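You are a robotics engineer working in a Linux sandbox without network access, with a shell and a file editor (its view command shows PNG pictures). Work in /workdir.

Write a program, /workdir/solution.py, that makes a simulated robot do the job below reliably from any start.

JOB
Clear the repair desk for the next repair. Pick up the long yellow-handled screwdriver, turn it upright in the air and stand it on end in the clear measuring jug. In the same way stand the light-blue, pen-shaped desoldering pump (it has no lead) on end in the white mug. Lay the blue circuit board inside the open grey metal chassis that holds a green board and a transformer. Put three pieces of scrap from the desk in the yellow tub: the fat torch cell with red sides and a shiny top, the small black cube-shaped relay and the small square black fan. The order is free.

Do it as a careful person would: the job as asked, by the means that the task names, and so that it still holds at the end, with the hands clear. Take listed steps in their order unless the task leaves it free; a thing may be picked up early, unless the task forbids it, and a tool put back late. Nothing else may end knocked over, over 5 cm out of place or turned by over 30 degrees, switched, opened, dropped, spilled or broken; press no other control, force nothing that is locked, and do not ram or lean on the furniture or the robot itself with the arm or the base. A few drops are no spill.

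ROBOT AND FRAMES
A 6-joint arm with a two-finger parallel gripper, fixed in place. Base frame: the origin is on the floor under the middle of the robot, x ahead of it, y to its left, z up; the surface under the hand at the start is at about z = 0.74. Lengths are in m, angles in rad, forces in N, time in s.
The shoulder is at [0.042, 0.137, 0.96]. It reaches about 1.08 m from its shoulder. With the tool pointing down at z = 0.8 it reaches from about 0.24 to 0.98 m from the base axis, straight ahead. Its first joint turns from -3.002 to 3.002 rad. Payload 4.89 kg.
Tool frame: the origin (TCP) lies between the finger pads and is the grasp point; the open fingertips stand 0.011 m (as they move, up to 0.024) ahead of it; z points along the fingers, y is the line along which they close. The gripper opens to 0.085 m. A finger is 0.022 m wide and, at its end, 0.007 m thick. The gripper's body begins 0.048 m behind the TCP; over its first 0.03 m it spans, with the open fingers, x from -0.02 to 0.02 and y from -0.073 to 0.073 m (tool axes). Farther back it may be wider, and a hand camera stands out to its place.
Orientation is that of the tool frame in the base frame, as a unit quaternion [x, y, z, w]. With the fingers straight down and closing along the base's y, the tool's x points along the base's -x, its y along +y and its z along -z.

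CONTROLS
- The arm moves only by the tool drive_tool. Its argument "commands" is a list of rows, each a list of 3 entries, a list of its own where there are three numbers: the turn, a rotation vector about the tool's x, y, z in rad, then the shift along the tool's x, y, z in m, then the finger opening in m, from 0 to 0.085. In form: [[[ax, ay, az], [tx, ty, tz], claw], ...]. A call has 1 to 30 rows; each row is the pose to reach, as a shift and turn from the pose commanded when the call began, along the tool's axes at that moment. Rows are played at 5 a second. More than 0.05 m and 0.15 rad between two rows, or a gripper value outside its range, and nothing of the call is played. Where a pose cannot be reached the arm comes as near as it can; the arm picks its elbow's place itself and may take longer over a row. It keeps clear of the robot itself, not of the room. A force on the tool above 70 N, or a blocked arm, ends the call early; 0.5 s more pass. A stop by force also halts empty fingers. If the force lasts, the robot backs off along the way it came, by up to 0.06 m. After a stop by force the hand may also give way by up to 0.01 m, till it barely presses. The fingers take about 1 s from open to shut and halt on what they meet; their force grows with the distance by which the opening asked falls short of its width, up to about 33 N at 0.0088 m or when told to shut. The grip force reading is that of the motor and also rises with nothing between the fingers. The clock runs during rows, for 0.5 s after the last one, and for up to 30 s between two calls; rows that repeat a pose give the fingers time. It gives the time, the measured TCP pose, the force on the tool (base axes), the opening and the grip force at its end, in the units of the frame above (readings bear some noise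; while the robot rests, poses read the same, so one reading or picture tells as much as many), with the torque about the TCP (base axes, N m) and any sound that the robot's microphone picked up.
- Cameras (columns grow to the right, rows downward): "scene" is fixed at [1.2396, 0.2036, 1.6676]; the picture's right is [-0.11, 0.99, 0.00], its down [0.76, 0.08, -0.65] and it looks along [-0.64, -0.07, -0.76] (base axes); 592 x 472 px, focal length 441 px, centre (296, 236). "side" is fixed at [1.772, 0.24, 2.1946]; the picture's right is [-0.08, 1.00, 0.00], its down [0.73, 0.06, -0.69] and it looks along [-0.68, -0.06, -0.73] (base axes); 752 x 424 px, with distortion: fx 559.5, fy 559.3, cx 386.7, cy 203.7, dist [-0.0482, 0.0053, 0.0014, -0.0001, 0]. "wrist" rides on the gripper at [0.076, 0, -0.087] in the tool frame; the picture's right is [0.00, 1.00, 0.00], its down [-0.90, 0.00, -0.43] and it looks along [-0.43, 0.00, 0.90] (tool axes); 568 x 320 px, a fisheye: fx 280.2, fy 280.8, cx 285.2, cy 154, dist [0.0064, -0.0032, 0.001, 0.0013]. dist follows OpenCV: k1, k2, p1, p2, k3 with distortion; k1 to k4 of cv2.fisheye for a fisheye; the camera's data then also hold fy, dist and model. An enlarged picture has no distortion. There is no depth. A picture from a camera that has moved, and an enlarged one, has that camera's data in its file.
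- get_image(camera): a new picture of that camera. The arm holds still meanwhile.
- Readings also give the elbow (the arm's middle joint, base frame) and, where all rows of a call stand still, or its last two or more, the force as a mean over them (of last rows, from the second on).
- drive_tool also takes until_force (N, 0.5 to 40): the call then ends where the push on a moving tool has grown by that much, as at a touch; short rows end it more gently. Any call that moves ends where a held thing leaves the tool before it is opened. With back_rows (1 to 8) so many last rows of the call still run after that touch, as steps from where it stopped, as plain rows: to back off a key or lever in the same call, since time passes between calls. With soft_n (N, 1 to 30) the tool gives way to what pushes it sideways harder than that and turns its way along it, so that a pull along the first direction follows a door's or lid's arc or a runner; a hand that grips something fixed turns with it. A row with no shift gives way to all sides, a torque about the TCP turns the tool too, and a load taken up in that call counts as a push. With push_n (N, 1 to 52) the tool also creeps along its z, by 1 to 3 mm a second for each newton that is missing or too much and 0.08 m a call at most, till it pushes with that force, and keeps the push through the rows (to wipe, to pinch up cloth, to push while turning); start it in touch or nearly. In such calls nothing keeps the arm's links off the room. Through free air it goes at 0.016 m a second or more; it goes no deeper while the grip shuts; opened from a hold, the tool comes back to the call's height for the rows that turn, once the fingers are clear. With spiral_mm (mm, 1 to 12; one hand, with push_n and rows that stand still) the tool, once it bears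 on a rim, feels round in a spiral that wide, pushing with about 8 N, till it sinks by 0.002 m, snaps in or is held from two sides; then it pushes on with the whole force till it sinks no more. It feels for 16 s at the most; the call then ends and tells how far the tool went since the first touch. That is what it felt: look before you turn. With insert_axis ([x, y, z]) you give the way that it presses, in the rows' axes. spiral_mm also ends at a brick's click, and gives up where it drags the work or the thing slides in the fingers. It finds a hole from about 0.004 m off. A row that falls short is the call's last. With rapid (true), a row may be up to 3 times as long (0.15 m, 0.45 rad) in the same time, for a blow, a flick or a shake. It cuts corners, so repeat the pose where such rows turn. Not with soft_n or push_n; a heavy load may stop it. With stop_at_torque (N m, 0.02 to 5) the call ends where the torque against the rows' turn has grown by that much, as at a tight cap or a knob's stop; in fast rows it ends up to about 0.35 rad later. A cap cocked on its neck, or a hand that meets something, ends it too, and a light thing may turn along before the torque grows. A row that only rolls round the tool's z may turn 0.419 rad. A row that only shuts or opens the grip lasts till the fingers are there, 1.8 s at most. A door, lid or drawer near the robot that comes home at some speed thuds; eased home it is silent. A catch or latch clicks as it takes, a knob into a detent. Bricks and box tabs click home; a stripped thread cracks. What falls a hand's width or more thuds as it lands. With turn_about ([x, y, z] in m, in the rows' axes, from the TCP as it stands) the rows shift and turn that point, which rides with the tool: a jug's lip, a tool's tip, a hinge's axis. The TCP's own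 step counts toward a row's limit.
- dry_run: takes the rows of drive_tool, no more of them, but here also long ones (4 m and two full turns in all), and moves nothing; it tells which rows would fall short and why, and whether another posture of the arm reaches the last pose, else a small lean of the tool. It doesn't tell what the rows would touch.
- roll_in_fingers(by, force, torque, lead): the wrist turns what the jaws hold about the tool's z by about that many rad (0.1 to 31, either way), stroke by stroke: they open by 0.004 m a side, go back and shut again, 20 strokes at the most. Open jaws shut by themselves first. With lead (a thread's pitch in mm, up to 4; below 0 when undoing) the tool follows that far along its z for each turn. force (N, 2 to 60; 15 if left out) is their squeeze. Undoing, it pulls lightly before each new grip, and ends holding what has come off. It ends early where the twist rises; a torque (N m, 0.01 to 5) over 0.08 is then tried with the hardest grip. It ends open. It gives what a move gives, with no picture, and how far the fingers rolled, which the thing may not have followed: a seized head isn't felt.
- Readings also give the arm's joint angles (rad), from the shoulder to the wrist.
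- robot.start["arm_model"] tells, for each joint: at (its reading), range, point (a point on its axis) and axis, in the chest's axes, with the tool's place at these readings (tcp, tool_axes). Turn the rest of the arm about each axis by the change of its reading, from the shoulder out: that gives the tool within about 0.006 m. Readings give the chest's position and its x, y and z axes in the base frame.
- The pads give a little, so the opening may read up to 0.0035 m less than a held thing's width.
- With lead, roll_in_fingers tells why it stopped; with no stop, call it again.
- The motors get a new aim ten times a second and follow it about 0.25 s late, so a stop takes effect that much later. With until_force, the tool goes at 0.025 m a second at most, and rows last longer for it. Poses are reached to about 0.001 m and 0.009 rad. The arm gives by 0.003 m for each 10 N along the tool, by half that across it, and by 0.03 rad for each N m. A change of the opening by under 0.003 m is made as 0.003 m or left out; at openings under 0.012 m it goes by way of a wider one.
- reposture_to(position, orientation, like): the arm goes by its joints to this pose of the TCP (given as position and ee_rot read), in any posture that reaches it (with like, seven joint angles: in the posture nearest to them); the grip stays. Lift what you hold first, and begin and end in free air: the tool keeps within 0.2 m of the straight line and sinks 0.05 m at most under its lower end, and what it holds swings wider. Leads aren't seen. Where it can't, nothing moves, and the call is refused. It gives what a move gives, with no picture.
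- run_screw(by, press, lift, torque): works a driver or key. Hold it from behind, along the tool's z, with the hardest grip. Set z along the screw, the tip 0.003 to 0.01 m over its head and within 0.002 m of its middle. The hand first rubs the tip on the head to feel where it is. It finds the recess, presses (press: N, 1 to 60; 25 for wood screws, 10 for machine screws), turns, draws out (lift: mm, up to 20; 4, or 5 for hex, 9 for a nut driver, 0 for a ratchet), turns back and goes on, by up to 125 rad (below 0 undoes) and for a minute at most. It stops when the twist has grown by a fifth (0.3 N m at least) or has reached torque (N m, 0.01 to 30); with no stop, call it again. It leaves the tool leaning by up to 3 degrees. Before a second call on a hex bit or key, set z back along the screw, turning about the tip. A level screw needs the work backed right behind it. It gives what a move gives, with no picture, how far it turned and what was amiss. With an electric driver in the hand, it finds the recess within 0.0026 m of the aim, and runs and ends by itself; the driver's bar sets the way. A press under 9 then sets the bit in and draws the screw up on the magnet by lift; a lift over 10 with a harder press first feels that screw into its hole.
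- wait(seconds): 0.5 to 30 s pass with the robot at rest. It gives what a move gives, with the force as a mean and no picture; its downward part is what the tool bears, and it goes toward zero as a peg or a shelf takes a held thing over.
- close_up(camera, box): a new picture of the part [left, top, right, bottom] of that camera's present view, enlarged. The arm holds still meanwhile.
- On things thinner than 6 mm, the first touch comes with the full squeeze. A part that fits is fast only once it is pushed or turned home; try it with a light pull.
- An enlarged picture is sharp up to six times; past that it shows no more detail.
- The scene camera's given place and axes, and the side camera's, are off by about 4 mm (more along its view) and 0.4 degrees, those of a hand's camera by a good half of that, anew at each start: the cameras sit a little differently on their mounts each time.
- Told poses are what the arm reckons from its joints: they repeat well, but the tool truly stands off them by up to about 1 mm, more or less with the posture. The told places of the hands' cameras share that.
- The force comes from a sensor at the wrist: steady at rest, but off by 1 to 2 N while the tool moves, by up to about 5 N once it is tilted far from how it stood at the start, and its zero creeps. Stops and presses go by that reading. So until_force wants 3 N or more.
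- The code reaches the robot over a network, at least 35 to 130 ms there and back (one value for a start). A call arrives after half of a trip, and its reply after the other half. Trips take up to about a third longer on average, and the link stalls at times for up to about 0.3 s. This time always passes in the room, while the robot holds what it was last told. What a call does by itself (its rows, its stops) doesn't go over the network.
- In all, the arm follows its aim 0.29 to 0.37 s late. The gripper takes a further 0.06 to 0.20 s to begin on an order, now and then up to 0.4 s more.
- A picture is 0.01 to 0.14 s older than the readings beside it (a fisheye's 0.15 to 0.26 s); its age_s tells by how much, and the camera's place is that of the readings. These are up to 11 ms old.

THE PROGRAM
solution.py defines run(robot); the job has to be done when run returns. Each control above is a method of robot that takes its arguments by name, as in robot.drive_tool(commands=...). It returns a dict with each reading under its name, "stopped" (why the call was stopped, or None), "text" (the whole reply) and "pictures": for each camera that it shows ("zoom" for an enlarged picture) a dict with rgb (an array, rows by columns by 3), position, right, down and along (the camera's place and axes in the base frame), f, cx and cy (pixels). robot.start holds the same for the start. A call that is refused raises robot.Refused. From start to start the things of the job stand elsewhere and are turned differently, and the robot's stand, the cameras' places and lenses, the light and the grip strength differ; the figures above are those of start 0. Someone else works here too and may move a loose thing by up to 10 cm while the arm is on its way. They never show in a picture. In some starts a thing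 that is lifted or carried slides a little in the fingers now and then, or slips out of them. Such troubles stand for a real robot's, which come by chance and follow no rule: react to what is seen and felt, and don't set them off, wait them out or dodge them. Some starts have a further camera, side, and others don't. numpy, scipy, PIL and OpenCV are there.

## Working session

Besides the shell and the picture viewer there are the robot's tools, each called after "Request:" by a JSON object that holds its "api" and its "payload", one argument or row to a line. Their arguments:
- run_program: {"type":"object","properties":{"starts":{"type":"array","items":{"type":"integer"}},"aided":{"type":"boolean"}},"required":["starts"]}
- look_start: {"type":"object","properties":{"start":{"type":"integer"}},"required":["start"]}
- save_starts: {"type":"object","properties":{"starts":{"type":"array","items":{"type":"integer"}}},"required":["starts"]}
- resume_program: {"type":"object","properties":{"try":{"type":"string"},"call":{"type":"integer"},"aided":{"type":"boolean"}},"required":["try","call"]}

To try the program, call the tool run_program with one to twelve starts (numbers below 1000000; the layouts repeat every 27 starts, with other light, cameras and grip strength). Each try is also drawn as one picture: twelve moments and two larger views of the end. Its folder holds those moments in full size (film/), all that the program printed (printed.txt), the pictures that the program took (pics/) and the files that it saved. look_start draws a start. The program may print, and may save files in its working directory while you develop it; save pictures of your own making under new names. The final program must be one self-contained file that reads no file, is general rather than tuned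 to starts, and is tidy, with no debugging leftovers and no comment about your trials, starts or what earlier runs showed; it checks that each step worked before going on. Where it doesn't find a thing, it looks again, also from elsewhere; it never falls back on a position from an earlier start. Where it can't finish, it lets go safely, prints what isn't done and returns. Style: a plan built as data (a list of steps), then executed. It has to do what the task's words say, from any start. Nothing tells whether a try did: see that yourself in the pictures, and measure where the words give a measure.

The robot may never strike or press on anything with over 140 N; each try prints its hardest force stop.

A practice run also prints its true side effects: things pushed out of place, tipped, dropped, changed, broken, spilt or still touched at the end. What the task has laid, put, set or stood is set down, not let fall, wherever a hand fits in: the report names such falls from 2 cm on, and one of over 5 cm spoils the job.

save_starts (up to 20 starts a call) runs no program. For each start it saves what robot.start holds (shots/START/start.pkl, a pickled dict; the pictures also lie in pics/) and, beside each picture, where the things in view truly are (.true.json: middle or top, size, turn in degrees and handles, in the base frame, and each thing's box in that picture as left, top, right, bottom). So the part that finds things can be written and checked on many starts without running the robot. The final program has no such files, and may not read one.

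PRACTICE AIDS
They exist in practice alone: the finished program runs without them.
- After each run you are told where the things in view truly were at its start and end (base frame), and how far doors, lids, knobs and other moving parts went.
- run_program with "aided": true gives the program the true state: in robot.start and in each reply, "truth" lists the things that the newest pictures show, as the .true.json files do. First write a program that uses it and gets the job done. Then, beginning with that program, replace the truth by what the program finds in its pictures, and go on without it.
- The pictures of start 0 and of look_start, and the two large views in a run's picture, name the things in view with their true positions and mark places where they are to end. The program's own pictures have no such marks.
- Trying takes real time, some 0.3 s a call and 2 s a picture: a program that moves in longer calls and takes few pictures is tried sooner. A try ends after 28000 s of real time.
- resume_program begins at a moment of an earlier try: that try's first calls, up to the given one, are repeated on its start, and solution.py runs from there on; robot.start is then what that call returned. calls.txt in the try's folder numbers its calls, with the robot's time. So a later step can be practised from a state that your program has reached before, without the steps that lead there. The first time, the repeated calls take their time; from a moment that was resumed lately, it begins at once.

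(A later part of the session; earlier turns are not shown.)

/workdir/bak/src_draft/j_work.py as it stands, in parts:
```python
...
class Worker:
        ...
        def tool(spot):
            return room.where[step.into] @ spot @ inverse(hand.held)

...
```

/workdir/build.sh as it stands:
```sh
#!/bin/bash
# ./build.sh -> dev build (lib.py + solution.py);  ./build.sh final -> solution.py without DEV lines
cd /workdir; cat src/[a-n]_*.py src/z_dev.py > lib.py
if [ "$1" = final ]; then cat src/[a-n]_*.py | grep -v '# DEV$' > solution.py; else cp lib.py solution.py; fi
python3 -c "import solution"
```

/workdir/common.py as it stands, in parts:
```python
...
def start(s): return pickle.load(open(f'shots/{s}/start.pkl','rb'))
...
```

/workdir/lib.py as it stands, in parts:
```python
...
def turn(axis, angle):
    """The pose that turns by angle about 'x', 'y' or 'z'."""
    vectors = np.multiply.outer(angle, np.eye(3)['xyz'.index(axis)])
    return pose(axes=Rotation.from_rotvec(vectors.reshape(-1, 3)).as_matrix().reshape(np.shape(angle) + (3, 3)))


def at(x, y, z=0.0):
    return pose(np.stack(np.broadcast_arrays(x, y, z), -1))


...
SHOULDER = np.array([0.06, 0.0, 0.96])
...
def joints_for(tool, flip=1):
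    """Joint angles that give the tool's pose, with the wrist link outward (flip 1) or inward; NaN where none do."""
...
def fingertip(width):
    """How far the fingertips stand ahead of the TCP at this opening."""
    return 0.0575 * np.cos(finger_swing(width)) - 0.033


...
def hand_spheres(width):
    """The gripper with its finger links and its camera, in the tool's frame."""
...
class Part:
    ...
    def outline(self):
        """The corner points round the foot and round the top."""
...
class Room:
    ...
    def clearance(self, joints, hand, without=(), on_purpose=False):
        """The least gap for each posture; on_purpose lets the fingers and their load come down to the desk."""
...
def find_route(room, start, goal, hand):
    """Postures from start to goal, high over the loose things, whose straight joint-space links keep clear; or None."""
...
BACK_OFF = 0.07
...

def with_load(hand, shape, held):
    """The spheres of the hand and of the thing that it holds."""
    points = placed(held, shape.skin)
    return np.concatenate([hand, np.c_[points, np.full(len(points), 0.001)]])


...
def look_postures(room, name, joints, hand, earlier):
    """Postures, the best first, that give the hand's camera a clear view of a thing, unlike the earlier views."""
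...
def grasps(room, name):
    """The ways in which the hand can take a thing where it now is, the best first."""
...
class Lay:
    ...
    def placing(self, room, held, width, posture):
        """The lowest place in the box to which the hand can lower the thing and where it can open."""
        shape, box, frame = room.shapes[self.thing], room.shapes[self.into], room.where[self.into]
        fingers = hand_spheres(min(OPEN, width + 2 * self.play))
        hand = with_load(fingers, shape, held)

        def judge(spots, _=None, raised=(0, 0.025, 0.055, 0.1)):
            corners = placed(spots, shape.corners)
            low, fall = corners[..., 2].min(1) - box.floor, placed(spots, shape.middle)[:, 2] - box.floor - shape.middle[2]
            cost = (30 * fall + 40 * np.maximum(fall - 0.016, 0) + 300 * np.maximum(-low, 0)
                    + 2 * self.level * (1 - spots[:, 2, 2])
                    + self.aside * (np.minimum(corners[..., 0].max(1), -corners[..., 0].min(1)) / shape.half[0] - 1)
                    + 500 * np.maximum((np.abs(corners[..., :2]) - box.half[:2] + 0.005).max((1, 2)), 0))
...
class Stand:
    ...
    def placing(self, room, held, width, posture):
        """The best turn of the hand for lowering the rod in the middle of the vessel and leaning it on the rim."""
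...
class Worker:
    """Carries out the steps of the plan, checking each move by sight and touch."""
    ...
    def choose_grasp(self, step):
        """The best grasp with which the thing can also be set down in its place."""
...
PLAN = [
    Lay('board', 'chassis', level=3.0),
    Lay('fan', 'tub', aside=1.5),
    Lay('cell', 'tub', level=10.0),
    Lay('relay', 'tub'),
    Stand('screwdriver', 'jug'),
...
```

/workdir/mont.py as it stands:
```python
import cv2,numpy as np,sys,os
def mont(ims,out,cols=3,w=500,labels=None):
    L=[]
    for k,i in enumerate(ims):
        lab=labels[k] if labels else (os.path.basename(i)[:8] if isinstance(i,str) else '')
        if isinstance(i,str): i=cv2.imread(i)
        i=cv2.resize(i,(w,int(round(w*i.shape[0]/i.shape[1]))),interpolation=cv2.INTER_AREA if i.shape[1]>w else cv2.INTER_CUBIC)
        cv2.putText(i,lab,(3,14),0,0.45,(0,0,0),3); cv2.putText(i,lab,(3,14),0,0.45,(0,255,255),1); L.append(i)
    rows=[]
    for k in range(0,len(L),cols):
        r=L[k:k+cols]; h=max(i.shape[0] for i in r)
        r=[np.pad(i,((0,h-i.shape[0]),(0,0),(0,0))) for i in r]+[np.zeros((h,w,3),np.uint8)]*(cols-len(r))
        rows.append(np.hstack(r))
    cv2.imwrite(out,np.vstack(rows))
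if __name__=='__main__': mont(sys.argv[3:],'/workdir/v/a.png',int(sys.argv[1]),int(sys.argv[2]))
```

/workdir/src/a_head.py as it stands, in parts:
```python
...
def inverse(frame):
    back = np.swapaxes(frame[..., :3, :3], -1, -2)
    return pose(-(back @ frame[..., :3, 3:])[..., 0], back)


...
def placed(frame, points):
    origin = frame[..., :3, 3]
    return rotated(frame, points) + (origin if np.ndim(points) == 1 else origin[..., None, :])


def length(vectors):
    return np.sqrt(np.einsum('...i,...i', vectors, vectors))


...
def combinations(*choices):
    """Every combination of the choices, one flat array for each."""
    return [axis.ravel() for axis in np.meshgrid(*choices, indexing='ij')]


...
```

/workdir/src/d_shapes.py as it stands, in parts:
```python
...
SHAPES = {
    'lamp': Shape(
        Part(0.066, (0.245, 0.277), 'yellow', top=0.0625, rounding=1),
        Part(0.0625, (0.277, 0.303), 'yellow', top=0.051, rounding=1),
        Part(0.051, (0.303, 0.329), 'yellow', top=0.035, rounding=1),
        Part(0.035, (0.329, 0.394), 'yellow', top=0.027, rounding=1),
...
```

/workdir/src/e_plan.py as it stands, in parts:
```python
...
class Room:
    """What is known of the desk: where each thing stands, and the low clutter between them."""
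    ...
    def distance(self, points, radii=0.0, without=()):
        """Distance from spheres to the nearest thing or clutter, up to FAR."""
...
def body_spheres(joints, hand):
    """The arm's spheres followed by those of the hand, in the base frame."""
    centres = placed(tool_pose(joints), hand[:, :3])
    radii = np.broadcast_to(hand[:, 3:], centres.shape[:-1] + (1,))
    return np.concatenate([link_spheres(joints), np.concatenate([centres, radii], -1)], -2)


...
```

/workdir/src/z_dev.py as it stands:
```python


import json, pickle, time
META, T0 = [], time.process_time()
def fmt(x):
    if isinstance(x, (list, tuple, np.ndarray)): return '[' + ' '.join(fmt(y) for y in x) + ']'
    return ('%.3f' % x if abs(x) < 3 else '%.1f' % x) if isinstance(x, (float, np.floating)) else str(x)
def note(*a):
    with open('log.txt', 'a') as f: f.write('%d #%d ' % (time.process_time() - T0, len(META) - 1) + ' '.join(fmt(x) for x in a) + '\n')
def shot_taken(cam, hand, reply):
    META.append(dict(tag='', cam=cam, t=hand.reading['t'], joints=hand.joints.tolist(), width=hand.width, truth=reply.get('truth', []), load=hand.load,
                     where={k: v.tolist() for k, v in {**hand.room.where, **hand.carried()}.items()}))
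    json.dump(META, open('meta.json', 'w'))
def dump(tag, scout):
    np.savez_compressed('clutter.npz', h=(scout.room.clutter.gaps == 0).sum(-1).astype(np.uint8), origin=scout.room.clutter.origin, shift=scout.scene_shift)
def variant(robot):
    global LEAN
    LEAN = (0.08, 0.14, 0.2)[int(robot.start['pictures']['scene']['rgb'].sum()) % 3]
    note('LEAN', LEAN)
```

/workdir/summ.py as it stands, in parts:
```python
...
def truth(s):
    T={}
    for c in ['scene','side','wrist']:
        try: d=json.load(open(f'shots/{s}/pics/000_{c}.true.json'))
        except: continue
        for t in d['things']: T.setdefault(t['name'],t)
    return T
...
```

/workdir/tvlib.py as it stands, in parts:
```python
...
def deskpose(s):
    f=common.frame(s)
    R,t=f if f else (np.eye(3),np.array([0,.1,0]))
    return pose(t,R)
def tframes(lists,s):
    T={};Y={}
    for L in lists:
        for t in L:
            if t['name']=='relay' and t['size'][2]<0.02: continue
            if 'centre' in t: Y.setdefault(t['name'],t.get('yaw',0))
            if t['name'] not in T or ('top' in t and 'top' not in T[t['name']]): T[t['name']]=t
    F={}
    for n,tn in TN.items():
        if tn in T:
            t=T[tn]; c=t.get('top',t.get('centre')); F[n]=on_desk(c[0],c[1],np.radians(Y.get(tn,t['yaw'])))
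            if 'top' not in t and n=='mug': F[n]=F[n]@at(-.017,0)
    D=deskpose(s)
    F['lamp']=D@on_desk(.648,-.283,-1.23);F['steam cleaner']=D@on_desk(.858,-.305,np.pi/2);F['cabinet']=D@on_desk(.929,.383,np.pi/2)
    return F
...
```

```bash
        poses = frame @ poses[step.fulfilled(room, poses)]
        while len(poses):
            judge = partial(score, shape, views[-1:])
            found, mark = max((climb(judge, start, [0.002] * 3 + [0.04] * 3, shape.radius, 0.0012)
                               for start in poses[np.argsort(-judge(poses, 0.002))[:3]]), key=itemgetter(1))
            note('done?', step.thing, mark, (inverse(frame) @ found)[:3, 3], found[2, :3])  # DEV
            if mark > SEEN + 0.05 and step.fulfilled(room, inverse(frame) @ found):
                room.where[step.thing], room.inside[step.thing] = found, step.into
                return True
            more = scout.look_at(step.thing, views) if len(views) < 3 else []
            if not more:
                break
            views += more
        return False

    def put_back(self):
        """Set the held thing down where it was taken or, failing that, right below the hand."""
        hand = self.hand
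        with suppress(Setback):
            hand.go(joints_for(self.taken_at @ at(0, 0, -BACK_OFF)))
            hand.feel_towards(self.taken_at)
        for shape, frame in hand.carried():
            with suppress(Setback):
                hand.feel_towards(at(0, 0, DESK - placed(frame, shape.corners)[:, 2].min()) @ hand.aim)
                hand.let_go(0.006)
                hand.glide(hand.aim @ at(0, 0, -BACK_OFF))

    def attempt(self, step):
        """Try a step once; returns what went wrong, or None."""
        try:
            if self.room.clutter is None:
                self.scout.survey()
            if not self.is_done(step):
                self.scout.inspect(step.into)
                self.pick_up(step)
                self.set_down(step)
                if not self.is_done(step):
                    raise Setback(f'the {step.thing} is not seen in the {step.into}')
        except Setback as setback:
            note('SETBACK', self.hand.reading['t'], setback)  # DEV
            if self.hand.load:
                self.put_back()
            return setback
        note('DONE', step.thing, self.hand.reading['t'])  # DEV
        return None

    def withdraw(self):
        with suppress(Setback):
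            self.hand.go(self.rest)


PLAN = [
    Lay('board', 'chassis', level=3.0),
    Lay('fan', 'tub', aside=1.5),
    Lay('cell', 'tub', level=10.0),
    Lay('relay', 'tub'),
    Stand('screwdriver', 'jug'),
    Stand('pump', 'mug'),
]


def run(robot):
    variant(robot)  # DEV
    worker, undone = Worker(robot), dict.fromkeys(PLAN)
    for tries in (4, 2):
        for step in list(undone):
            for _ in range(tries):
                undone[step] = worker.attempt(step)
                if undone[step] is None:
                    del undone[step]
                    break
    worker.withdraw()
    worker.scout.scene_views(worker.scout.desk.points[worker.scout.desk.beyond < 0])  # DEV
    for step, setback in undone.items():
        print(f'Not done: the {step.thing} is not in the {step.into} ({setback}).')
E
python3 - <<'E'
def sub(f,a,b):
    s=open(f).read(); assert a in s,(f,a); open(f,'w').write(s.replace(a,b))
sub('src/a_head.py','def unit(vectors):','def apart(frame, other):\n    return length(frame[..., :3, 3] - other[..., :3, 3])\n\n\ndef unit(vectors):')
sub('src/e_plan.py','def apart(a, b):','def gap(a, b):')
sub('src/e_plan.py','[apart(outer, body[:, :10]) - 0.015, apart(hand, body[:, 12:24])]','[gap(outer, body[:, :10]) - 0.015, gap(hand, body[:, 12:24])]')
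sub('src/h_find.py',"ndimage.distance_transform_edt(hull))\n","ndimage.distance_transform_edt(hull))\n        self.middle = self.points[self.beyond < 0].mean(0)\n")
open('src/h_find.py','a').write('\n')
open('src/z_dev.py','a').write('''def variant(robot):
    global LEAN
    LEAN = (0.08, 0.14, 0.2)[int(robot.start['pictures']['scene']['rgb'].sum()) % 3]
    note('LEAN', LEAN)
''')
E
cat > tp.py <<'E'
from tvlib import *
import lib
for s in (range(27) if sys.argv[1]=='all' else map(int,sys.argv[1].split(','))):
    room=Room(); room.where=tframes([list(common.truth(k).values()) for k in range(s%27,40,27)],s)
    out=[]
    for step in PLAN:
        if step.thing not in room.where or step.into not in room.where: continue
        t=time.time(); G=grasps(room,step.thing)
        if not G: out.append('**'+step.thing+' no grasp'); del room.where[step.thing]; continue
        g=G[0]; T=room.where[step.thing]@g.tool
        p=step.placing(room,inverse(g.tool),g.width,joints_for(T))
        if p is None: out.append('**'+step.thing+' no place'); continue
        sh=SHAPES[step.thing]; gap=room.clearance(joints_for(T@at(0,0,-np.linspace(0,BACK_OFF,5))),hand_spheres(g.opening),(step.thing,),True).min()
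        out.append('%s g%.1f t%.0f'%(step.thing[:2],g.cost,np.degrees(np.arccos(-T[2,2])))+(' GAP%.0f'%(gap*1e3) if gap<.012 else '')+' p%.1f'%p.cost+(' f%.0f'%(1e3*(placed(p.down,sh.middle)[2]-.004-sh.middle[2]-p.further)) if p.leant is None else ''))
        room.where[step.thing]=room.where[step.into]@(p.leant if p.leant is not None else at(*p.down[:2,3],.004 if p.down[2,3]<.024 or step.thing=='fan' else .024)@turn('z',np.arctan2(p.down[1,0],p.down[0,0])))
    print(s,'; '.join(out),flush=True)
E
./build.sh; (python3 tp.py 0,1,2,3,4,5,6,7,8,9,10,11,12,13 > o1.txt &) ; time python3 tp.py 14,15,16,17,18,19,20,21,22,23,24,25,26 > o2.txt; sleep 15; cat o1.txt o2.txt
```

```text
0 bo g0.5 t29 p2.1 f14; fa g0.6 t14 GAP10 p1.1 f20; ce g0.0 t0 p2.0 f14; re g0.0 t0 p2.0 f24; sc g0.0 t46 p0.1; pu g0.0 t46 p0.2
1 bo g1.9 t43 GAP11 p1.1 f10; fa g0.1 t0 p1.2 f22; ce g0.0 t0 p1.8 f14; re g1.3 t29 GAP5 p1.7 f20; sc g0.0 t46 p0.1; pu g0.0 t46 p0.2
2 bo g0.5 t29 GAP11 p1.1 f1; fa g0.0 t7 p1.2 f22; ce g0.0 t0 p1.8 f13; re g0.1 t0 p1.8 f24; sc g0.0 t46 p0.1; pu g0.0 t46 p0.1
3 bo g0.1 t14 p1.4 f-0; fa g0.0 t0 p1.3 f21; ce g0.0 t0 p1.9 f13; re g0.8 t57 p2.3 f28; sc g0.4 t11 p0.1; pu g0.0 t34 p0.2
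4 bo g0.0 t7 p2.0 f12; fa g0.1 t14 p1.1 f19; ce g0.1 t14 p2.0 f14; re g0.2 t14 p1.7 f23; sc g0.0 t46 p0.1; pu g0.0 t46 p0.1
5 bo g0.3 t29 p1.8 f11; **fan no grasp; ce g0.2 t21 p0.6 f-13; re g0.0 tnan p2.9 f27; sc g0.0 t46 p0.1; pu g0.9 t11 p0.2
6 bo g0.9 t43 p1.8 f4; **fan no grasp; ce g0.0 t0 p0.6 f-14; re g0.6 t8 p1.7 f25; sc g0.0 t40 p0.2; pu g0.0 t46 p0.2
7 bo g1.2 t43 GAP5 p1.8 f15; fa g0.1 t21 p1.2 f18; ce g0.0 t0 p2.0 f13; re g0.4 t21 GAP11 p1.8 f25; sc g0.1 t52 p0.2; pu g0.0 t46 p0.2
8 bo g0.0 t0 p1.8 f18; **fan no grasp; ce g0.1 t14 p0.5 f-14; re g0.0 t7 p1.9 f23; sc g0.0 t46 p0.1; pu g0.0 t46 p0.1
9 bo g0.1 t7 p1.3 f2; fa g0.1 t14 p1.1 f19; ce g0.0 t0 p1.8 f13; re g0.7 t8 p1.6 f20; sc g0.0 t46 p0.1; pu g0.2 t23 p0.2
10 bo g0.9 t50 p1.2 f6; fa g0.4 t4 p1.5 f24; ce g0.0 t7 p1.9 f14; **relay no grasp; sc g0.0 t46 p0.1; pu g0.3 t17 p0.2
11 bo g0.3 t21 p1.4 f2; fa g0.0 t7 p1.3 f21; ce g0.0 t0 p1.9 f14; re g0.0 t0 p1.7 f24; **screwdriver no place; pu g0.0 t46 p0.1
12 bo g0.4 t7 p1.8 f13; fa g0.1 t14 p1.4 f20; ce g0.0 t0 p1.9 f13; re g0.1 t0 p1.9 f25; sc g0.0 t46 p0.1; pu g0.0 t46 p0.2
13 bo g0.0 t7 p1.0 f-8; fa g0.2 t29 p1.3 f17; ce g0.0 tnan p1.8 f13; re g0.0 t0 p1.9 f24; sc g0.0 t46 p0.1; pu g0.0 t46 p0.2
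14 bo g0.5 t29 p0.8 f-0; fa g0.3 t36 p1.3 f16; ce g0.0 t0 p2.0 f14; re g0.4 t29 p1.7 f18; **screwdriver no place; pu g0.3 t11 p0.4
15 bo g0.0 t0 p1.9 f10; **fan no grasp; ce g0.0 t0 p0.5 f-13; re g0.0 t0 p2.3 f30; sc g0.0 t34 p0.2; pu g0.0 t46 p0.2
16 bo g0.1 t21 p1.9 f14; fa g0.1 t21 p1.3 f19; ce g0.0 t0 p1.8 f14; re g0.7 t14 GAP11 p1.6 f22; sc g0.1 t29 p0.1; pu g0.3 t17 p0.2
17 bo g0.1 t14 p2.2 f15; fa g0.5 t21 GAP11 p1.3 f18; ce g0.0 t0 p1.9 f14; **relay no grasp; sc g0.0 t46 p0.1; pu g0.1 t23 p0.2
18 bo g0.5 t29 p1.0 f-2; fa g0.0 t0 p1.1 f22; ce g0.6 t14 p2.0 f23; re g0.0 t0 p1.7 f25; sc g0.0 t46 p0.1; pu g0.8 t11 p0.4
19 bo g0.1 t0 p1.3 f-0; fa g2.2 t30 GAP8 p1.4 f21; ce g0.0 t7 p2.0 f14; re g0.0 t0 p2.1 f23; sc g0.0 t46 p0.1; pu g0.0 t46 p0.1
20 bo g1.0 t29 GAP10 p0.9 f-2; fa g0.0 t0 p1.5 f22; ce g0.0 t0 p1.9 f14; re g0.1 t21 p2.0 f20; sc g0.0 t34 p0.1; pu g0.6 t0 p0.2
21 bo g0.8 t43 p1.0 f1; **fan no grasp; ce g0.0 t0 p0.5 f-13; re g0.0 t0 p2.5 f25; sc g0.0 t46 p0.2
22 bo g0.0 t7 p1.3 f0; fa g1.2 t30 p1.3 f17; ce g0.0 t0 p2.0 f14; re g0.0 t0 p1.9 f24; sc g0.0 t46 p0.1; pu g0.0 t46 p0.2
23 bo g0.1 t7 p1.0 f-2; fa g1.1 t30 p1.5 f18; ce g0.0 t0 p1.6 f13; re g0.1 t14 p1.7 f22; sc g0.0 t46 p0.1; pu g0.0 t46 p0.1
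24 bo g0.2 t7 p1.7 f9; fa g1.8 t30 p1.4 f18; ce g0.0 t0 p2.0 f13; re g0.1 t7 p1.8 f24; sc g0.0 t46 p0.1; pu g0.0 t46 p0.2
25 bo g0.0 tnan p1.1 f-5; fa g0.1 t14 p6.4 f33; **cell no place; re g0.1 t7 p3.2 f41; sc g0.0 t46 p0.1; pu g0.0 t46 p0.1
26 bo g0.6 t36 p0.7 f-6; fa g0.1 t14 p1.3 f20; ce g0.0 t0 p1.8 f13; re g0.8 t21 GAP5 p1.7 f23; sc g0.6 tnan p2.3; **pump no place/workdir/tp.py:14: RuntimeWarning: invalid value encountered in arccos
  out.append('%s g%.1f t%.0f'%(step.thing[:2],g.cost,np.degrees(np.arccos(-T[2,2])))+(' GAP%.0f'%(gap*1e3) if gap<.012 else '')+' p%.1f'%p.cost+(' f%.0f'%(1e3*(placed(p.down,sh.middle)[2]-.004-sh.middle[2]-p.further)) if p.leant is None else ''))
/workdir/tp.py:14: RuntimeWarning: invalid value encountered in arccos
  out.append('%s g%.1f t%.0f'%(step.thing[:2],g.cost,np.degrees(np.arccos(-T[2,2])))+(' GAP%.0f'%(gap*1e3) if gap<.012 else '')+' p%.1f'%p.cost+(' f%.0f'%(1e3*(placed(p.down,sh.middle)[2]-.004-sh.middle[2]-p.further)) if p.leant is None else ''))

real	3m49.185s
user	3m38.561s
sys	0m4.271s
```

```bash
cd /workdir && cat > t3.py <<'E'
from tvlib import *
ims=[]
for s,n in ((5,'fan'),(6,'fan'),(8,'fan'),(15,'fan'),(21,'fan'),(10,'relay'),(17,'relay'),(11,'jug'),(14,'jug'),(25,'tub'),(26,'mug'),(7,'board')):
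    room=Room(); room.where=tframes([list(common.truth(k).values()) for k in range(s%27,40,27)],s); f=room.where[n]; D=inverse(deskpose(s))
    d=f[:3,3]-SHOULDER
    print(s,n,'dist %.2f'%length(d[:2]),'skew %.0f'%((np.degrees(np.arctan2(d[1],d[0])-np.arctan2(f[1,0],f[0,0]))+45)%90-45),(D@f)[:2,3].round(2))
    im=np.full((300,300,3),255,np.uint8); P=lambda p:(np.asarray(p)[...,[1,0]]*(260,260)+(140,10)).astype(np.int32)
    for m,fr in room.where.items():
        for part in SHAPES[m].parts: cv2.polylines(im,[cv2.convexHull(P(placed(D@fr,np.concatenate(part.outline()))))],True,(0,0,255) if m==n else (0,0,0))
    cv2.line(im,P(placed(D,SHOULDER)),P((D@f)[:3,3]),(255,0,0)); cv2.putText(im,str(s),(5,290),0,.7,(0,0,255),2); ims.append(im)
mont(ims,'v/a.png',4,300)
E
python3 t3.py
```

```text
5 fan dist 0.99 skew -5 [ 0.87 -0.15]
6 fan dist 1.04 skew -16 [ 0.95 -0.16]
8 fan dist 1.02 skew -10 [ 0.91 -0.14]
15 fan dist 1.01 skew -36 [ 0.9  -0.13]
21 fan dist 0.98 skew 17 [ 0.94 -0.14]
10 relay dist 1.02 skew -7 [ 0.91 -0.1 ]
17 relay dist 0.93 skew 21 [ 0.88 -0.17]
11 jug dist 0.72 skew -6 [0.66 0.05]
14 jug dist 0.63 skew 15 [0.67 0.07]
25 tub dist 0.87 skew -30 [ 0.71 -0.25]
26 mug dist 0.43 skew -1 [0.32 0.15]
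7 board dist 0.68 skew 9 [ 0.73 -0.21]
```

View /workdir/v/a.png

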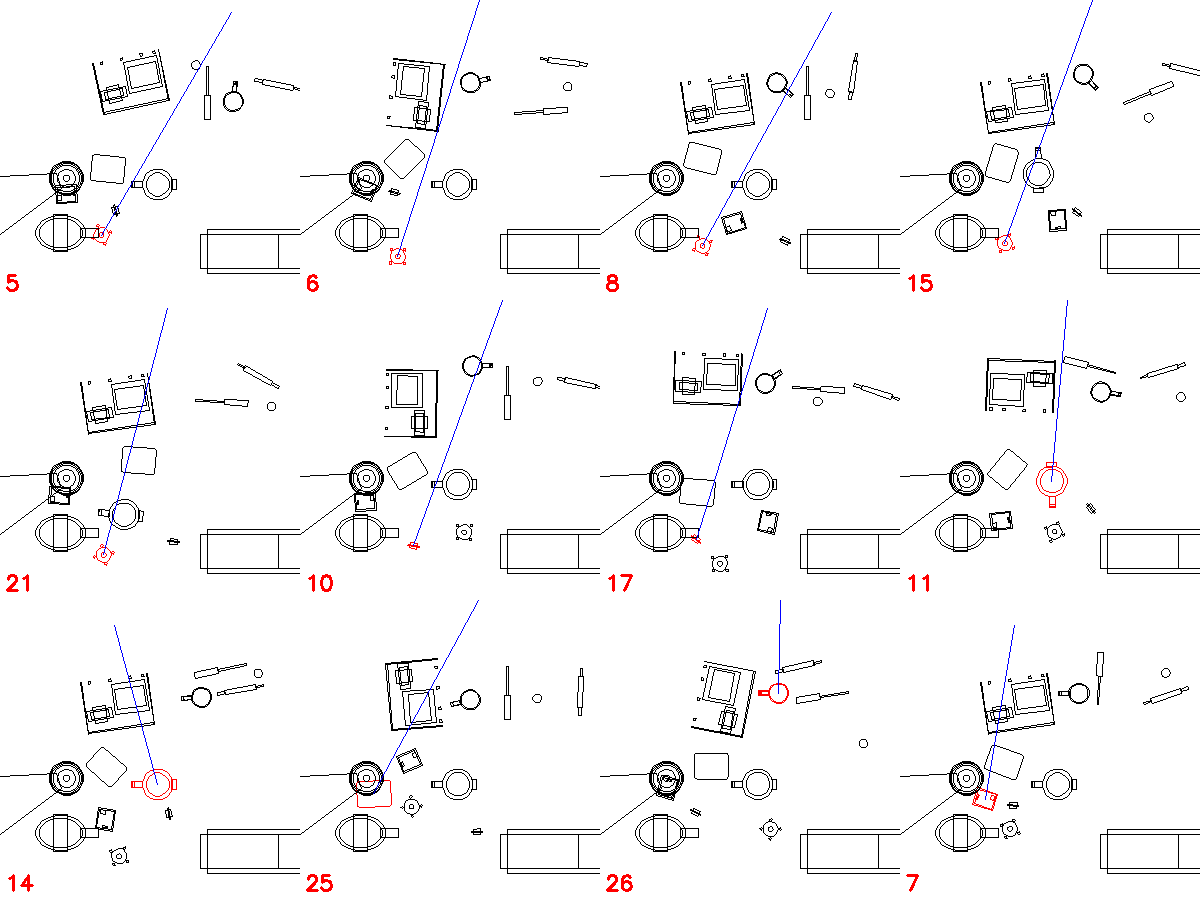

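```bash
cd /workdir && sed -i 's/on_desk(.858,-.305,np.pi\/2)/on_desk(.859,-.308,-np.pi\/2)/' tvlib.py && python3 - <<'E'
def sub(f,a,b):
    s=open(f).read(); assert a in s,(f,a); open(f,'w').write(s.replace(a,b))
p='src/i_poses.py'
sub(p,"def with_load(hand, shape, held):","def with_load(hand, shape, held, margin=0.001):")
sub(p,"np.full(len(points), 0.001)","np.full(len(points), margin)")
sub(p,"hand = with_load(fingers, shape, held)","hand = with_load(fingers, shape, held, -0.003)")
E
cat > ed.py <<'E'
def sub(f,a,b):
    import glob
    f=glob.glob('/workdir/src/'+f+'*')[0]; s=open(f).read(); assert a in s,(f,a); open(f,'w').write(s.replace(a,b))
E
cat > tp.py <<'E'
from tvlib import *
import lib,types
lib.note=lambda *a:None
for s in (range(int(sys.argv[1][3]),27,2) if sys.argv[1][:3]=='all' else map(int,sys.argv[1].split(','))):
    room=Room(); room.where=tframes([list(common.truth(k).values()) for k in range(s%27,40,27)],s)
    st=common.start(s); J=joints_for(at(*st['position'][:2],1.2)@turn('y',np.pi))
    W=Worker.__new__(Worker); W.room=room; W.failed=[]; W.hand=types.SimpleNamespace(joints=J)
    out=[]
    def go(j,h):
        r=find_route(room,W.hand.joints,j,h)
        if r is None: return ' NOROUTE'
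        W.hand.joints=j; return ''
    for step in PLAN:
        if step.thing not in room.where or step.into not in room.where: continue
        t=time.time(); L=look_postures(room,step.thing,W.hand.joints,hand_spheres(.06),[]); x=go(L[0],hand_spheres(.06)) if len(L) else ' NOLOOK'
        try: g=W.choose_grasp(step)
        except Setback: out.append('**'+step.thing+' no grasp'); del room.where[step.thing]; continue
        T=room.where[step.thing]@g.tool; x+=go(joints_for(T@at(0,0,-BACK_OFF)),hand_spheres(g.opening))
        sh=SHAPES[step.thing]; gap=room.clearance(joints_for(T@at(0,0,-np.linspace(0,BACK_OFF,5))),hand_spheres(g.opening),(step.thing,),True).min()
        del room.where[step.thing]; p=step.placing(room,inverse(g.tool),g.width,joints_for(T))
        if p is None: out.append('**'+step.thing+' no place'); continue
        x+=go(joints_for(room.where[step.into]@p.over@g.tool),with_load(hand_spheres(g.width),sh,inverse(g.tool)))
        out.append('%s %.1f t%.0f'%(step.thing[:2],g.cost,np.degrees(np.arccos(-T[2,2]*.99999)))+(' GAP%.0f'%(gap*1e3) if gap<.010 else '')+' %.1f'%p.cost+(' f%.0f'%(1e3*(placed(p.down,sh.middle)[2]-.004-sh.middle[2]-p.further)) if p.leant is None else '')+x+(' %.0fs'%(time.time()-t))*(time.time()-t>12))
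        room.where[step.thing]=room.where[step.into]@(p.leant if p.leant is not None else at(*p.down[:2,3],.004 if p.down[2,3]<.02 or step.thing=='fan' else .024)@turn('z',np.arctan2(p.down[1,0],p.down[0,0])))
    print(s,'; '.join(out),flush=True)
E
./build.sh; export OMP_NUM_THREADS=1; python3 tp.py all0 > o1.txt 2>&1 & time python3 tp.py all1 > o2.txt 2>&1; wait; cat o1.txt o2.txt | sort -n
```

```text
0 bo 0.3 t14 1.6 f-5; fa 0.6 t14 GAP10 1.1 f19; ce 0.0 t0 1.7 f10; re 0.0 t7 1.9 f22; sc 0.0 t46 0.1; pu 0.0 t40 0.2
1 bo 1.9 t43 1.4 f15 17s; fa 0.1 t0 1.3 f22; ce 0.0 t0 0.8 f2; re 0.5 t29 1.8 f22; sc 0.0 t46 0.1; pu 0.0 t46 0.2
2 bo 0.5 t29 0.7 f-1; fa 0.0 t7 1.3 f21; ce 0.0 t0 0.9 f3; re 0.1 t0 1.6 f19; sc 0.0 t46 0.1; pu 0.0 t46 0.1
3 bo 0.1 t14 0.8 f-5; fa 0.0 t0 1.4 f21; ce 0.0 t0 1.6 f10; re 0.8 t57 1.9 f18; sc 0.4 t11 0.1; pu 0.0 t34 0.2
4 bo 0.0 t7 0.9 f-2; fa 0.1 t14 1.2 f16; ce 0.1 t14 1.7 f10; re 0.2 t14 1.7 f23; sc 0.0 t46 0.1; pu 0.0 t46 0.1
5 bo 0.3 t29 0.9 f-6; fa 0.2 t21 1.2 f19; ce 0.2 t21 1.6 f10; re 0.0 t7 1.6 f22; sc 0.0 t46 0.1; pu 0.9 t11 0.2
6 bo 0.9 t43 1.1 f-1; **fan no grasp; ce 0.0 t0 0.6 f-13; re 0.6 t8 0.5 f-6; sc 0.0 t40 0.1; pu 0.0 t46 0.2
7 bo 1.1 t43 GAP5 1.4 f15; fa 0.1 t21 1.4 f15; ce 0.0 t0 1.0 f-0; re 0.4 t21 1.5 f15; sc 0.1 t52 0.2; pu 0.0 t40 0.2
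8 bo 0.0 t7 0.8 f-6; fa 0.7 t29 1.3 f17; ce 0.1 t14 1.3 f6; re 0.0 t7 1.6 f16; sc 0.0 t46 0.1; pu 0.0 t46 0.1
9 bo 0.1 t7 1.1 f-6; fa 0.1 t14 1.2 f15; ce 0.0 t0 0.8 f2; re 0.7 t8 1.4 f21; sc 0.0 t46 0.1; pu 0.2 t23 0.2
10 bo 0.9 t50 0.8 f5 NOROUTE; fa 0.4 t4 1.6 f24; ce 0.0 t7 1.1 f5; re 0.6 t29 GAP9 1.6 f18; sc 0.0 t46 0.1; pu 0.3 t17 0.2
11 bo 0.2 t29 0.9 f-5; fa 0.0 t7 1.2 f20; ce 0.0 t0 1.6 f8; re 0.0 t0 1.6 f20; sc 2.2 t24 0.2; pu 0.0 t40 0.1
12 bo 0.4 t7 0.7 f-5; fa 0.1 t14 1.4 f11; ce 0.0 t0 0.8 f1; re 0.1 t0 1.6 f16; sc 0.0 t46 0.1; pu 0.0 t40 0.1
13 bo 0.0 t7 0.9 f-8; fa 0.2 t29 1.4 f21; ce 0.0 t0 1.5 f9; re 0.0 t7 1.7 f22; sc 0.0 t46 0.1; pu 0.0 t46 0.2
14 bo 0.5 t29 0.7 f-2; fa 0.1 t14 1.4 f20; ce 0.0 t0 1.7 f10; re 0.4 t29 1.8 f21; **screwdriver no grasp; pu 0.3 t11 0.4
15 bo 0.0 t0 0.9 f-4; **fan no grasp; ce 0.0 t0 0.6 f-13; re 0.0 t0 1.9 f23; sc 0.0 t34 0.2; pu 0.0 t46 0.2
16 bo 0.1 t14 0.9 f2; fa 0.1 t21 1.3 f18; ce 0.0 t0 0.9 f4; re 0.7 t14 1.3 f18; sc 0.1 t29 0.1; pu 0.3 t11 0.2
17 bo 0.1 t14 1.0 f-6; fa 0.5 t21 1.6 f15; ce 0.0 t0 0.7 f1; re 1.4 t30 1.6 f22; sc 0.0 t40 0.1; pu 0.1 t23 0.2
18 bo 0.5 t29 0.9 f-2; fa 0.0 t0 1.1 f21; ce 0.6 t14 1.7 f10; re 0.0 t0 1.5 f22; sc 0.0 t46 0.1; pu 0.8 t11 0.4
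19 bo 0.1 t0 0.9 f-3; fa 1.6 t30 GAP9 1.2 f17; ce 0.0 t7 1.6 f9; re 0.0 t0 1.6 f22; sc 0.0 t46 0.1; pu 0.0 t46 0.1
20 bo 1.0 t29 0.8 f-3; fa 0.0 t7 1.3 f21; ce 0.0 t0 1.6 f9; re 0.1 t21 1.8 f22; sc 0.0 t34 0.1; pu 0.6 t0 0.2
21 bo 0.8 t43 1.1 f4; fa 1.7 t14 1.5 f20; ce 0.0 t0 1.0 f5; re 0.0 t0 1.7 f18; sc 0.0 t40 0.2
22 bo 0.0 t7 0.8 f-5; fa 0.2 t29 1.3 f17; ce 0.0 t0 0.9 f1; re 0.0 t0 1.5 f16; sc 0.0 t46 0.1; pu 0.0 t46 0.2
23 bo 0.1 t7 0.7 f-5; fa 1.1 t30 1.4 f17; ce 0.0 t0 0.7 f1; re 0.1 t14 1.5 f18; sc 0.0 t46 0.1; pu 0.0 t46 0.1
24 bo 0.2 t7 0.9 f-8; fa 0.4 t29 1.3 f16; ce 0.0 t0 1.0 f1; re 0.1 t0 1.5 f17; sc 0.0 t46 0.1; pu 0.0 t40 0.2
25 bo 0.0 t0 0.8 f-8; fa 0.1 t14 5.6 f19; **cell no place; re 0.1 t7 2.7 f39; sc 0.0 t46 0.1; pu 0.0 t46 0.1
26 bo 0.6 t36 0.7 f0; fa 0.1 t14 1.2 f19; ce 0.0 t0 0.8 f1; re 0.8 t21 GAP5 1.6 f22; sc 0.6 t0 2.3; pu 0.9 t6 0.2
real	3m40.942s
user	3m28.780s
sys	0m6.665s
```

```bash
cd /workdir && cat > t4.py <<'E'
from tvlib import *
for s,n in ((6,'fan'),(15,'fan'),(19,'fan'),(21,'fan')):
    room=Room(); room.where=tframes([list(common.truth(k).values()) for k in range(s%27,40,27)],s); f=room.where[n]
    print(s)
    for off in (0,.15,.3):
      o=[]
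      for r in (0,.07,.14,.25):
        yaw,dy,pitch,roll,flip=combinations((0,np.pi/2),(-off,off),np.arange(-1.25,1.26,.0625),(-r,r),(0,np.pi))
        T=f@at(0,0,.014)@turn('z',yaw+dy)@turn('x',roll)@turn('y',np.pi-pitch)@turn('z',flip)@at(0,0,-fingertip(.059))
        g=np.min([room.clearance(joints_for(T@at(0,0,-b)),hand_spheres(.08),(n,),True) for b in (0,.035,.07)],0); k=g.argmax()
        j=joints_for(T[k]); b=body_spheres(j,hand_spheres(.08)); w=''
        if g[k]>-1:
          for m,fr in room.where.items():
            R=Room(); R.where={m:fr}; d=R.distance(b[:,:3],b[:,3])
            if d.min()<.012 and m!=n: w+=' %s:%d'%(m[:5],d.argmin())
        o.append('r%.2f gap%.0f p%.2f bend%.2f%s'%(r,g[k]*1e3,pitch[k],j[2],w))
      print('  off',off,'|'.join(o))
for s in (11,14,26):
    room=Room(); room.where=tframes([list(common.truth(k).values()) for k in range(s%27,40,27)],s)
    G=grasps(room,'screwdriver'); seen=set()
    for g in G:
        key=(round(g.tool[0,2],1),g.tool[0,0]>0)
        if key in seen: continue
        seen.add(key); p=PLAN[4].placing(room,inverse(g.tool),g.width,joints_for(room.where['screwdriver']@g.tool)); print(s,'%.1f'%key[0],'camtip' if key[1] else 'camback','%.1f'%g.cost,p and round(p.cost,1),end='; ')
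    print()
E
python3 t4.py
```

```text
6
  off 0 r0.00 gap-14 p0.69 bend0.53 steam:45|r0.07 gap-7 p0.69 bend0.55 steam:122|r0.14 gap-1 p0.69 bend0.57 steam:121|r0.25 gap-0 p0.62 bend0.53 jug:30 steam:119
  off 0.15 r0.00 gap-4 p0.69 bend0.56 steam:120|r0.07 gap1 p0.69 bend0.57 jug:30 steam:41|r0.14 gap-4 p0.62 bend0.49 jug:30 steam:117|r0.25 gap10 p0.56 bend0.40 jug:30
  off 0.3 r0.00 gap-2 p0.69 bend0.56 jug:30 steam:116|r0.07 gap0 p0.69 bend0.57 jug:30 steam:117|r0.14 gap5 p0.56 bend0.34|r0.25 gap16 p0.56 bend0.29
15
  off 0 r0.00 gap-11 p0.69 bend0.54 steam:120|r0.07 gap-1 p0.69 bend0.60 jug:30 steam:119|r0.14 gap3 p0.56 bend0.17 jug:30|r0.25 gap15 p0.31 bend0.12
  off 0.15 r0.00 gap-2 p0.62 bend0.57 jug:30 steam:117|r0.07 gap0 p0.56 bend0.23 jug:30|r0.14 gap14 p0.44 bend0.17|r0.25 gap9 p0.38 bend0.35 jug:30
  off 0.3 r0.00 gap-3 p0.56 bend0.28 jug:30|r0.07 gap3 p0.50 bend0.30 jug:30|r0.14 gap9 p0.44 bend0.32 jug:30|r0.25 gap9 p0.38 bend0.35 jug:30
19
  off 0 r0.00 gap-1 p0.50 bend0.31 jug:30|r0.07 gap3 p0.50 bend0.27 jug:30|r0.14 gap13 p0.44 bend0.13|r0.25 gap12 p0.56 bend0.33
  off 0.15 r0.00 gap5 p0.50 bend0.24 jug:30|r0.07 gap5 p0.75 bend0.60 tub:30 jug:31|r0.14 gap13 p0.56 bend0.27|r0.25 gap27 p0.69 bend0.43
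  off 0.3 r0.00 gap12 p0.75 bend0.56 tub:30|r0.07 gap17 p0.69 bend0.44|r0.14 gap26 p0.69 bend0.38|r0.25 gap4 p0.69 bend0.22
21
  off 0 r0.00 gap12 p0.25 bend0.19 lamp:24|r0.07 gap25 p0.31 bend0.34|r0.14 gap30 p0.31 bend0.25|r0.25 gap23 p0.38 bend0.31
  off 0.15 r0.00 gap20 p0.31 bend0.35|r0.07 gap31 p0.31 bend0.22|r0.14 gap26 p0.38 bend0.30|r0.25 gap16 p0.44 bend0.29
  off 0.3 r0.00 gap31 p0.31 bend0.26|r0.07 gap28 p0.38 bend0.28|r0.14 gap22 p0.44 bend0.29|r0.25 gap13 p0.06 bend0.20
11 -0.2 camback 2.2 None; 11 -0.2 camtip 2.2 None; 11 0.4 camtip 2.2 0.2; 11 0.4 camback 2.2 0.2; 11 -0.1 camback 2.3 None; 11 -0.1 camtip 2.3 None; 11 0.3 camback 2.3 0.2; 11 0.3 camtip 2.3 0.2; 11 0.0 camback 2.4 None; 11 0.0 camtip 2.4 1.4; 11 0.1 camback 2.4 1.3; 11 0.1 camtip 2.4 0.3; 11 0.2 camback 2.5 0.5; 11 0.2 camtip 2.5 0.2; 11 0.5 camback 2.5 0.2; 11 0.5 camtip 2.5 0.2; 
14 -0.2 camback 2.5 None; 14 -0.2 camtip 2.5 None; 
26 0.0 camtip 0.6 2.3; 26 -0.1 camtip 0.6 None; 26 -0.1 camback 0.7 None; 26 0.0 camback 0.7 None; 26 -0.2 camback 0.8 None; 26 -0.2 camtip 0.8 None; 26 0.1 camtip 1.0 0.5; 26 0.1 camback 1.1 1.2; 26 0.2 camtip 2.1 0.1; 
```

```bash
cd /workdir && cat > t4.py <<'E'
from tvlib import *
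for s,n in ((6,'fan'),(15,'fan'),(19,'fan')):
    room=Room(); room.where=tframes([list(common.truth(k).values()) for k in range(s%27,40,27)],s); f=room.where[n]
    print(s)
    for off in (0,.15,.3):
      o=[]
      for r in (0,.07,.14,.2):
        yaw,dy,pitch,roll,flip=combinations((0,np.pi/2),(-off,off),np.arange(-1.25,1.26,.03),(-r,r),(0,np.pi))
        T=f@at(0,0,.014)@turn('z',yaw+dy)@turn('x',roll)@turn('y',np.pi-pitch)@turn('z',flip)@at(0,0,-fingertip(.059))
        H=hand_spheres(.072)
        g0=room.clearance(joints_for(T),H,(n,),True)
        g=np.min([room.clearance(joints_for(at(0,0,b)@T),H,(n,),True) for b in (0,.035,.07)],0); k=g.argmax()
        g2=np.min([room.clearance(joints_for(T@at(0,0,-b)),H,(n,),True) for b in (0,.035,.07)],0)
        o.append('r%.2f at%.0f ax%.0f up%.0f p%.2f b%.2f'%(r,g0.max()*1e3,g2.max()*1e3,g[k]*1e3,pitch[k],joints_for(T[k])[2]))
      print('  off',off,'|'.join(o))
E
python3 t4.py; python3 mont.py 2 600 shots/6/pics/000_scene.png shots/15/pics/000_scene.png
```

```text
6
  off 0 r0.00 at-3 ax-11 up-12 p0.79 b0.62|r0.07 at3 ax-5 up-7 p0.79 b0.63|r0.14 at8 ax1 up-1 p0.79 b0.65|r0.20 at15 ax2 up3 p0.79 b0.66
  off 0.15 r0.00 at2 ax-0 up-1 p0.79 b0.65|r0.07 at8 ax2 up1 p0.79 b0.65|r0.14 at14 ax-1 up-6 p0.73 b0.61|r0.20 at18 ax2 up-6 p0.79 b0.64
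  off 0.3 r0.00 at9 ax1 up-7 p0.76 b0.62|r0.07 at13 ax4 up-0 p0.79 b0.65|r0.14 at17 ax7 up-0 p0.79 b0.65|r0.20 at20 ax18 up8 p0.52 b0.17
15
  off 0 r0.00 at-1 ax-7 up-5 p0.82 b0.63|r0.07 at5 ax2 up-2 p0.82 b0.67|r0.14 at5 ax4 up4 p0.55 b0.14|r0.20 at12 ax12 up12 p0.43 b0.18
  off 0.15 r0.00 at6 ax-2 up-3 p0.79 b0.70|r0.07 at6 ax2 up2 p0.55 b0.20|r0.14 at15 ax15 up9 p0.46 b0.23|r0.20 at17 ax17 up13 p0.37 b0.21
  off 0.3 r0.00 at7 ax7 up7 p0.52 b0.17|r0.07 at12 ax12 up12 p0.46 b0.20|r0.14 at16 ax16 up14 p0.40 b0.22|r0.20 at12 ax10 up6 p0.40 b0.35
19
  off 0 r0.00 at8 ax8 up2 p0.49 b0.28|r0.07 at7 ax7 up7 p0.46 b0.20|r0.14 at10 ax10 up10 p0.49 b0.17|r0.20 at11 ax11 up7 p0.55 b0.33
  off 0.15 r0.00 at9 ax9 up9 p0.46 b0.18|r0.07 at12 ax12 up9 p0.52 b0.22|r0.14 at14 ax14 up13 p0.73 b0.55|r0.20 at21 ax21 up16 p0.73 b0.52
  off 0.3 r0.00 at12 ax12 up12 p0.73 b0.54|r0.07 at21 ax21 up17 p0.73 b0.49|r0.14 at27 ax27 up16 p0.76 b0.47|r0.20 at34 ax18 up13 p0.79 b0.45
```

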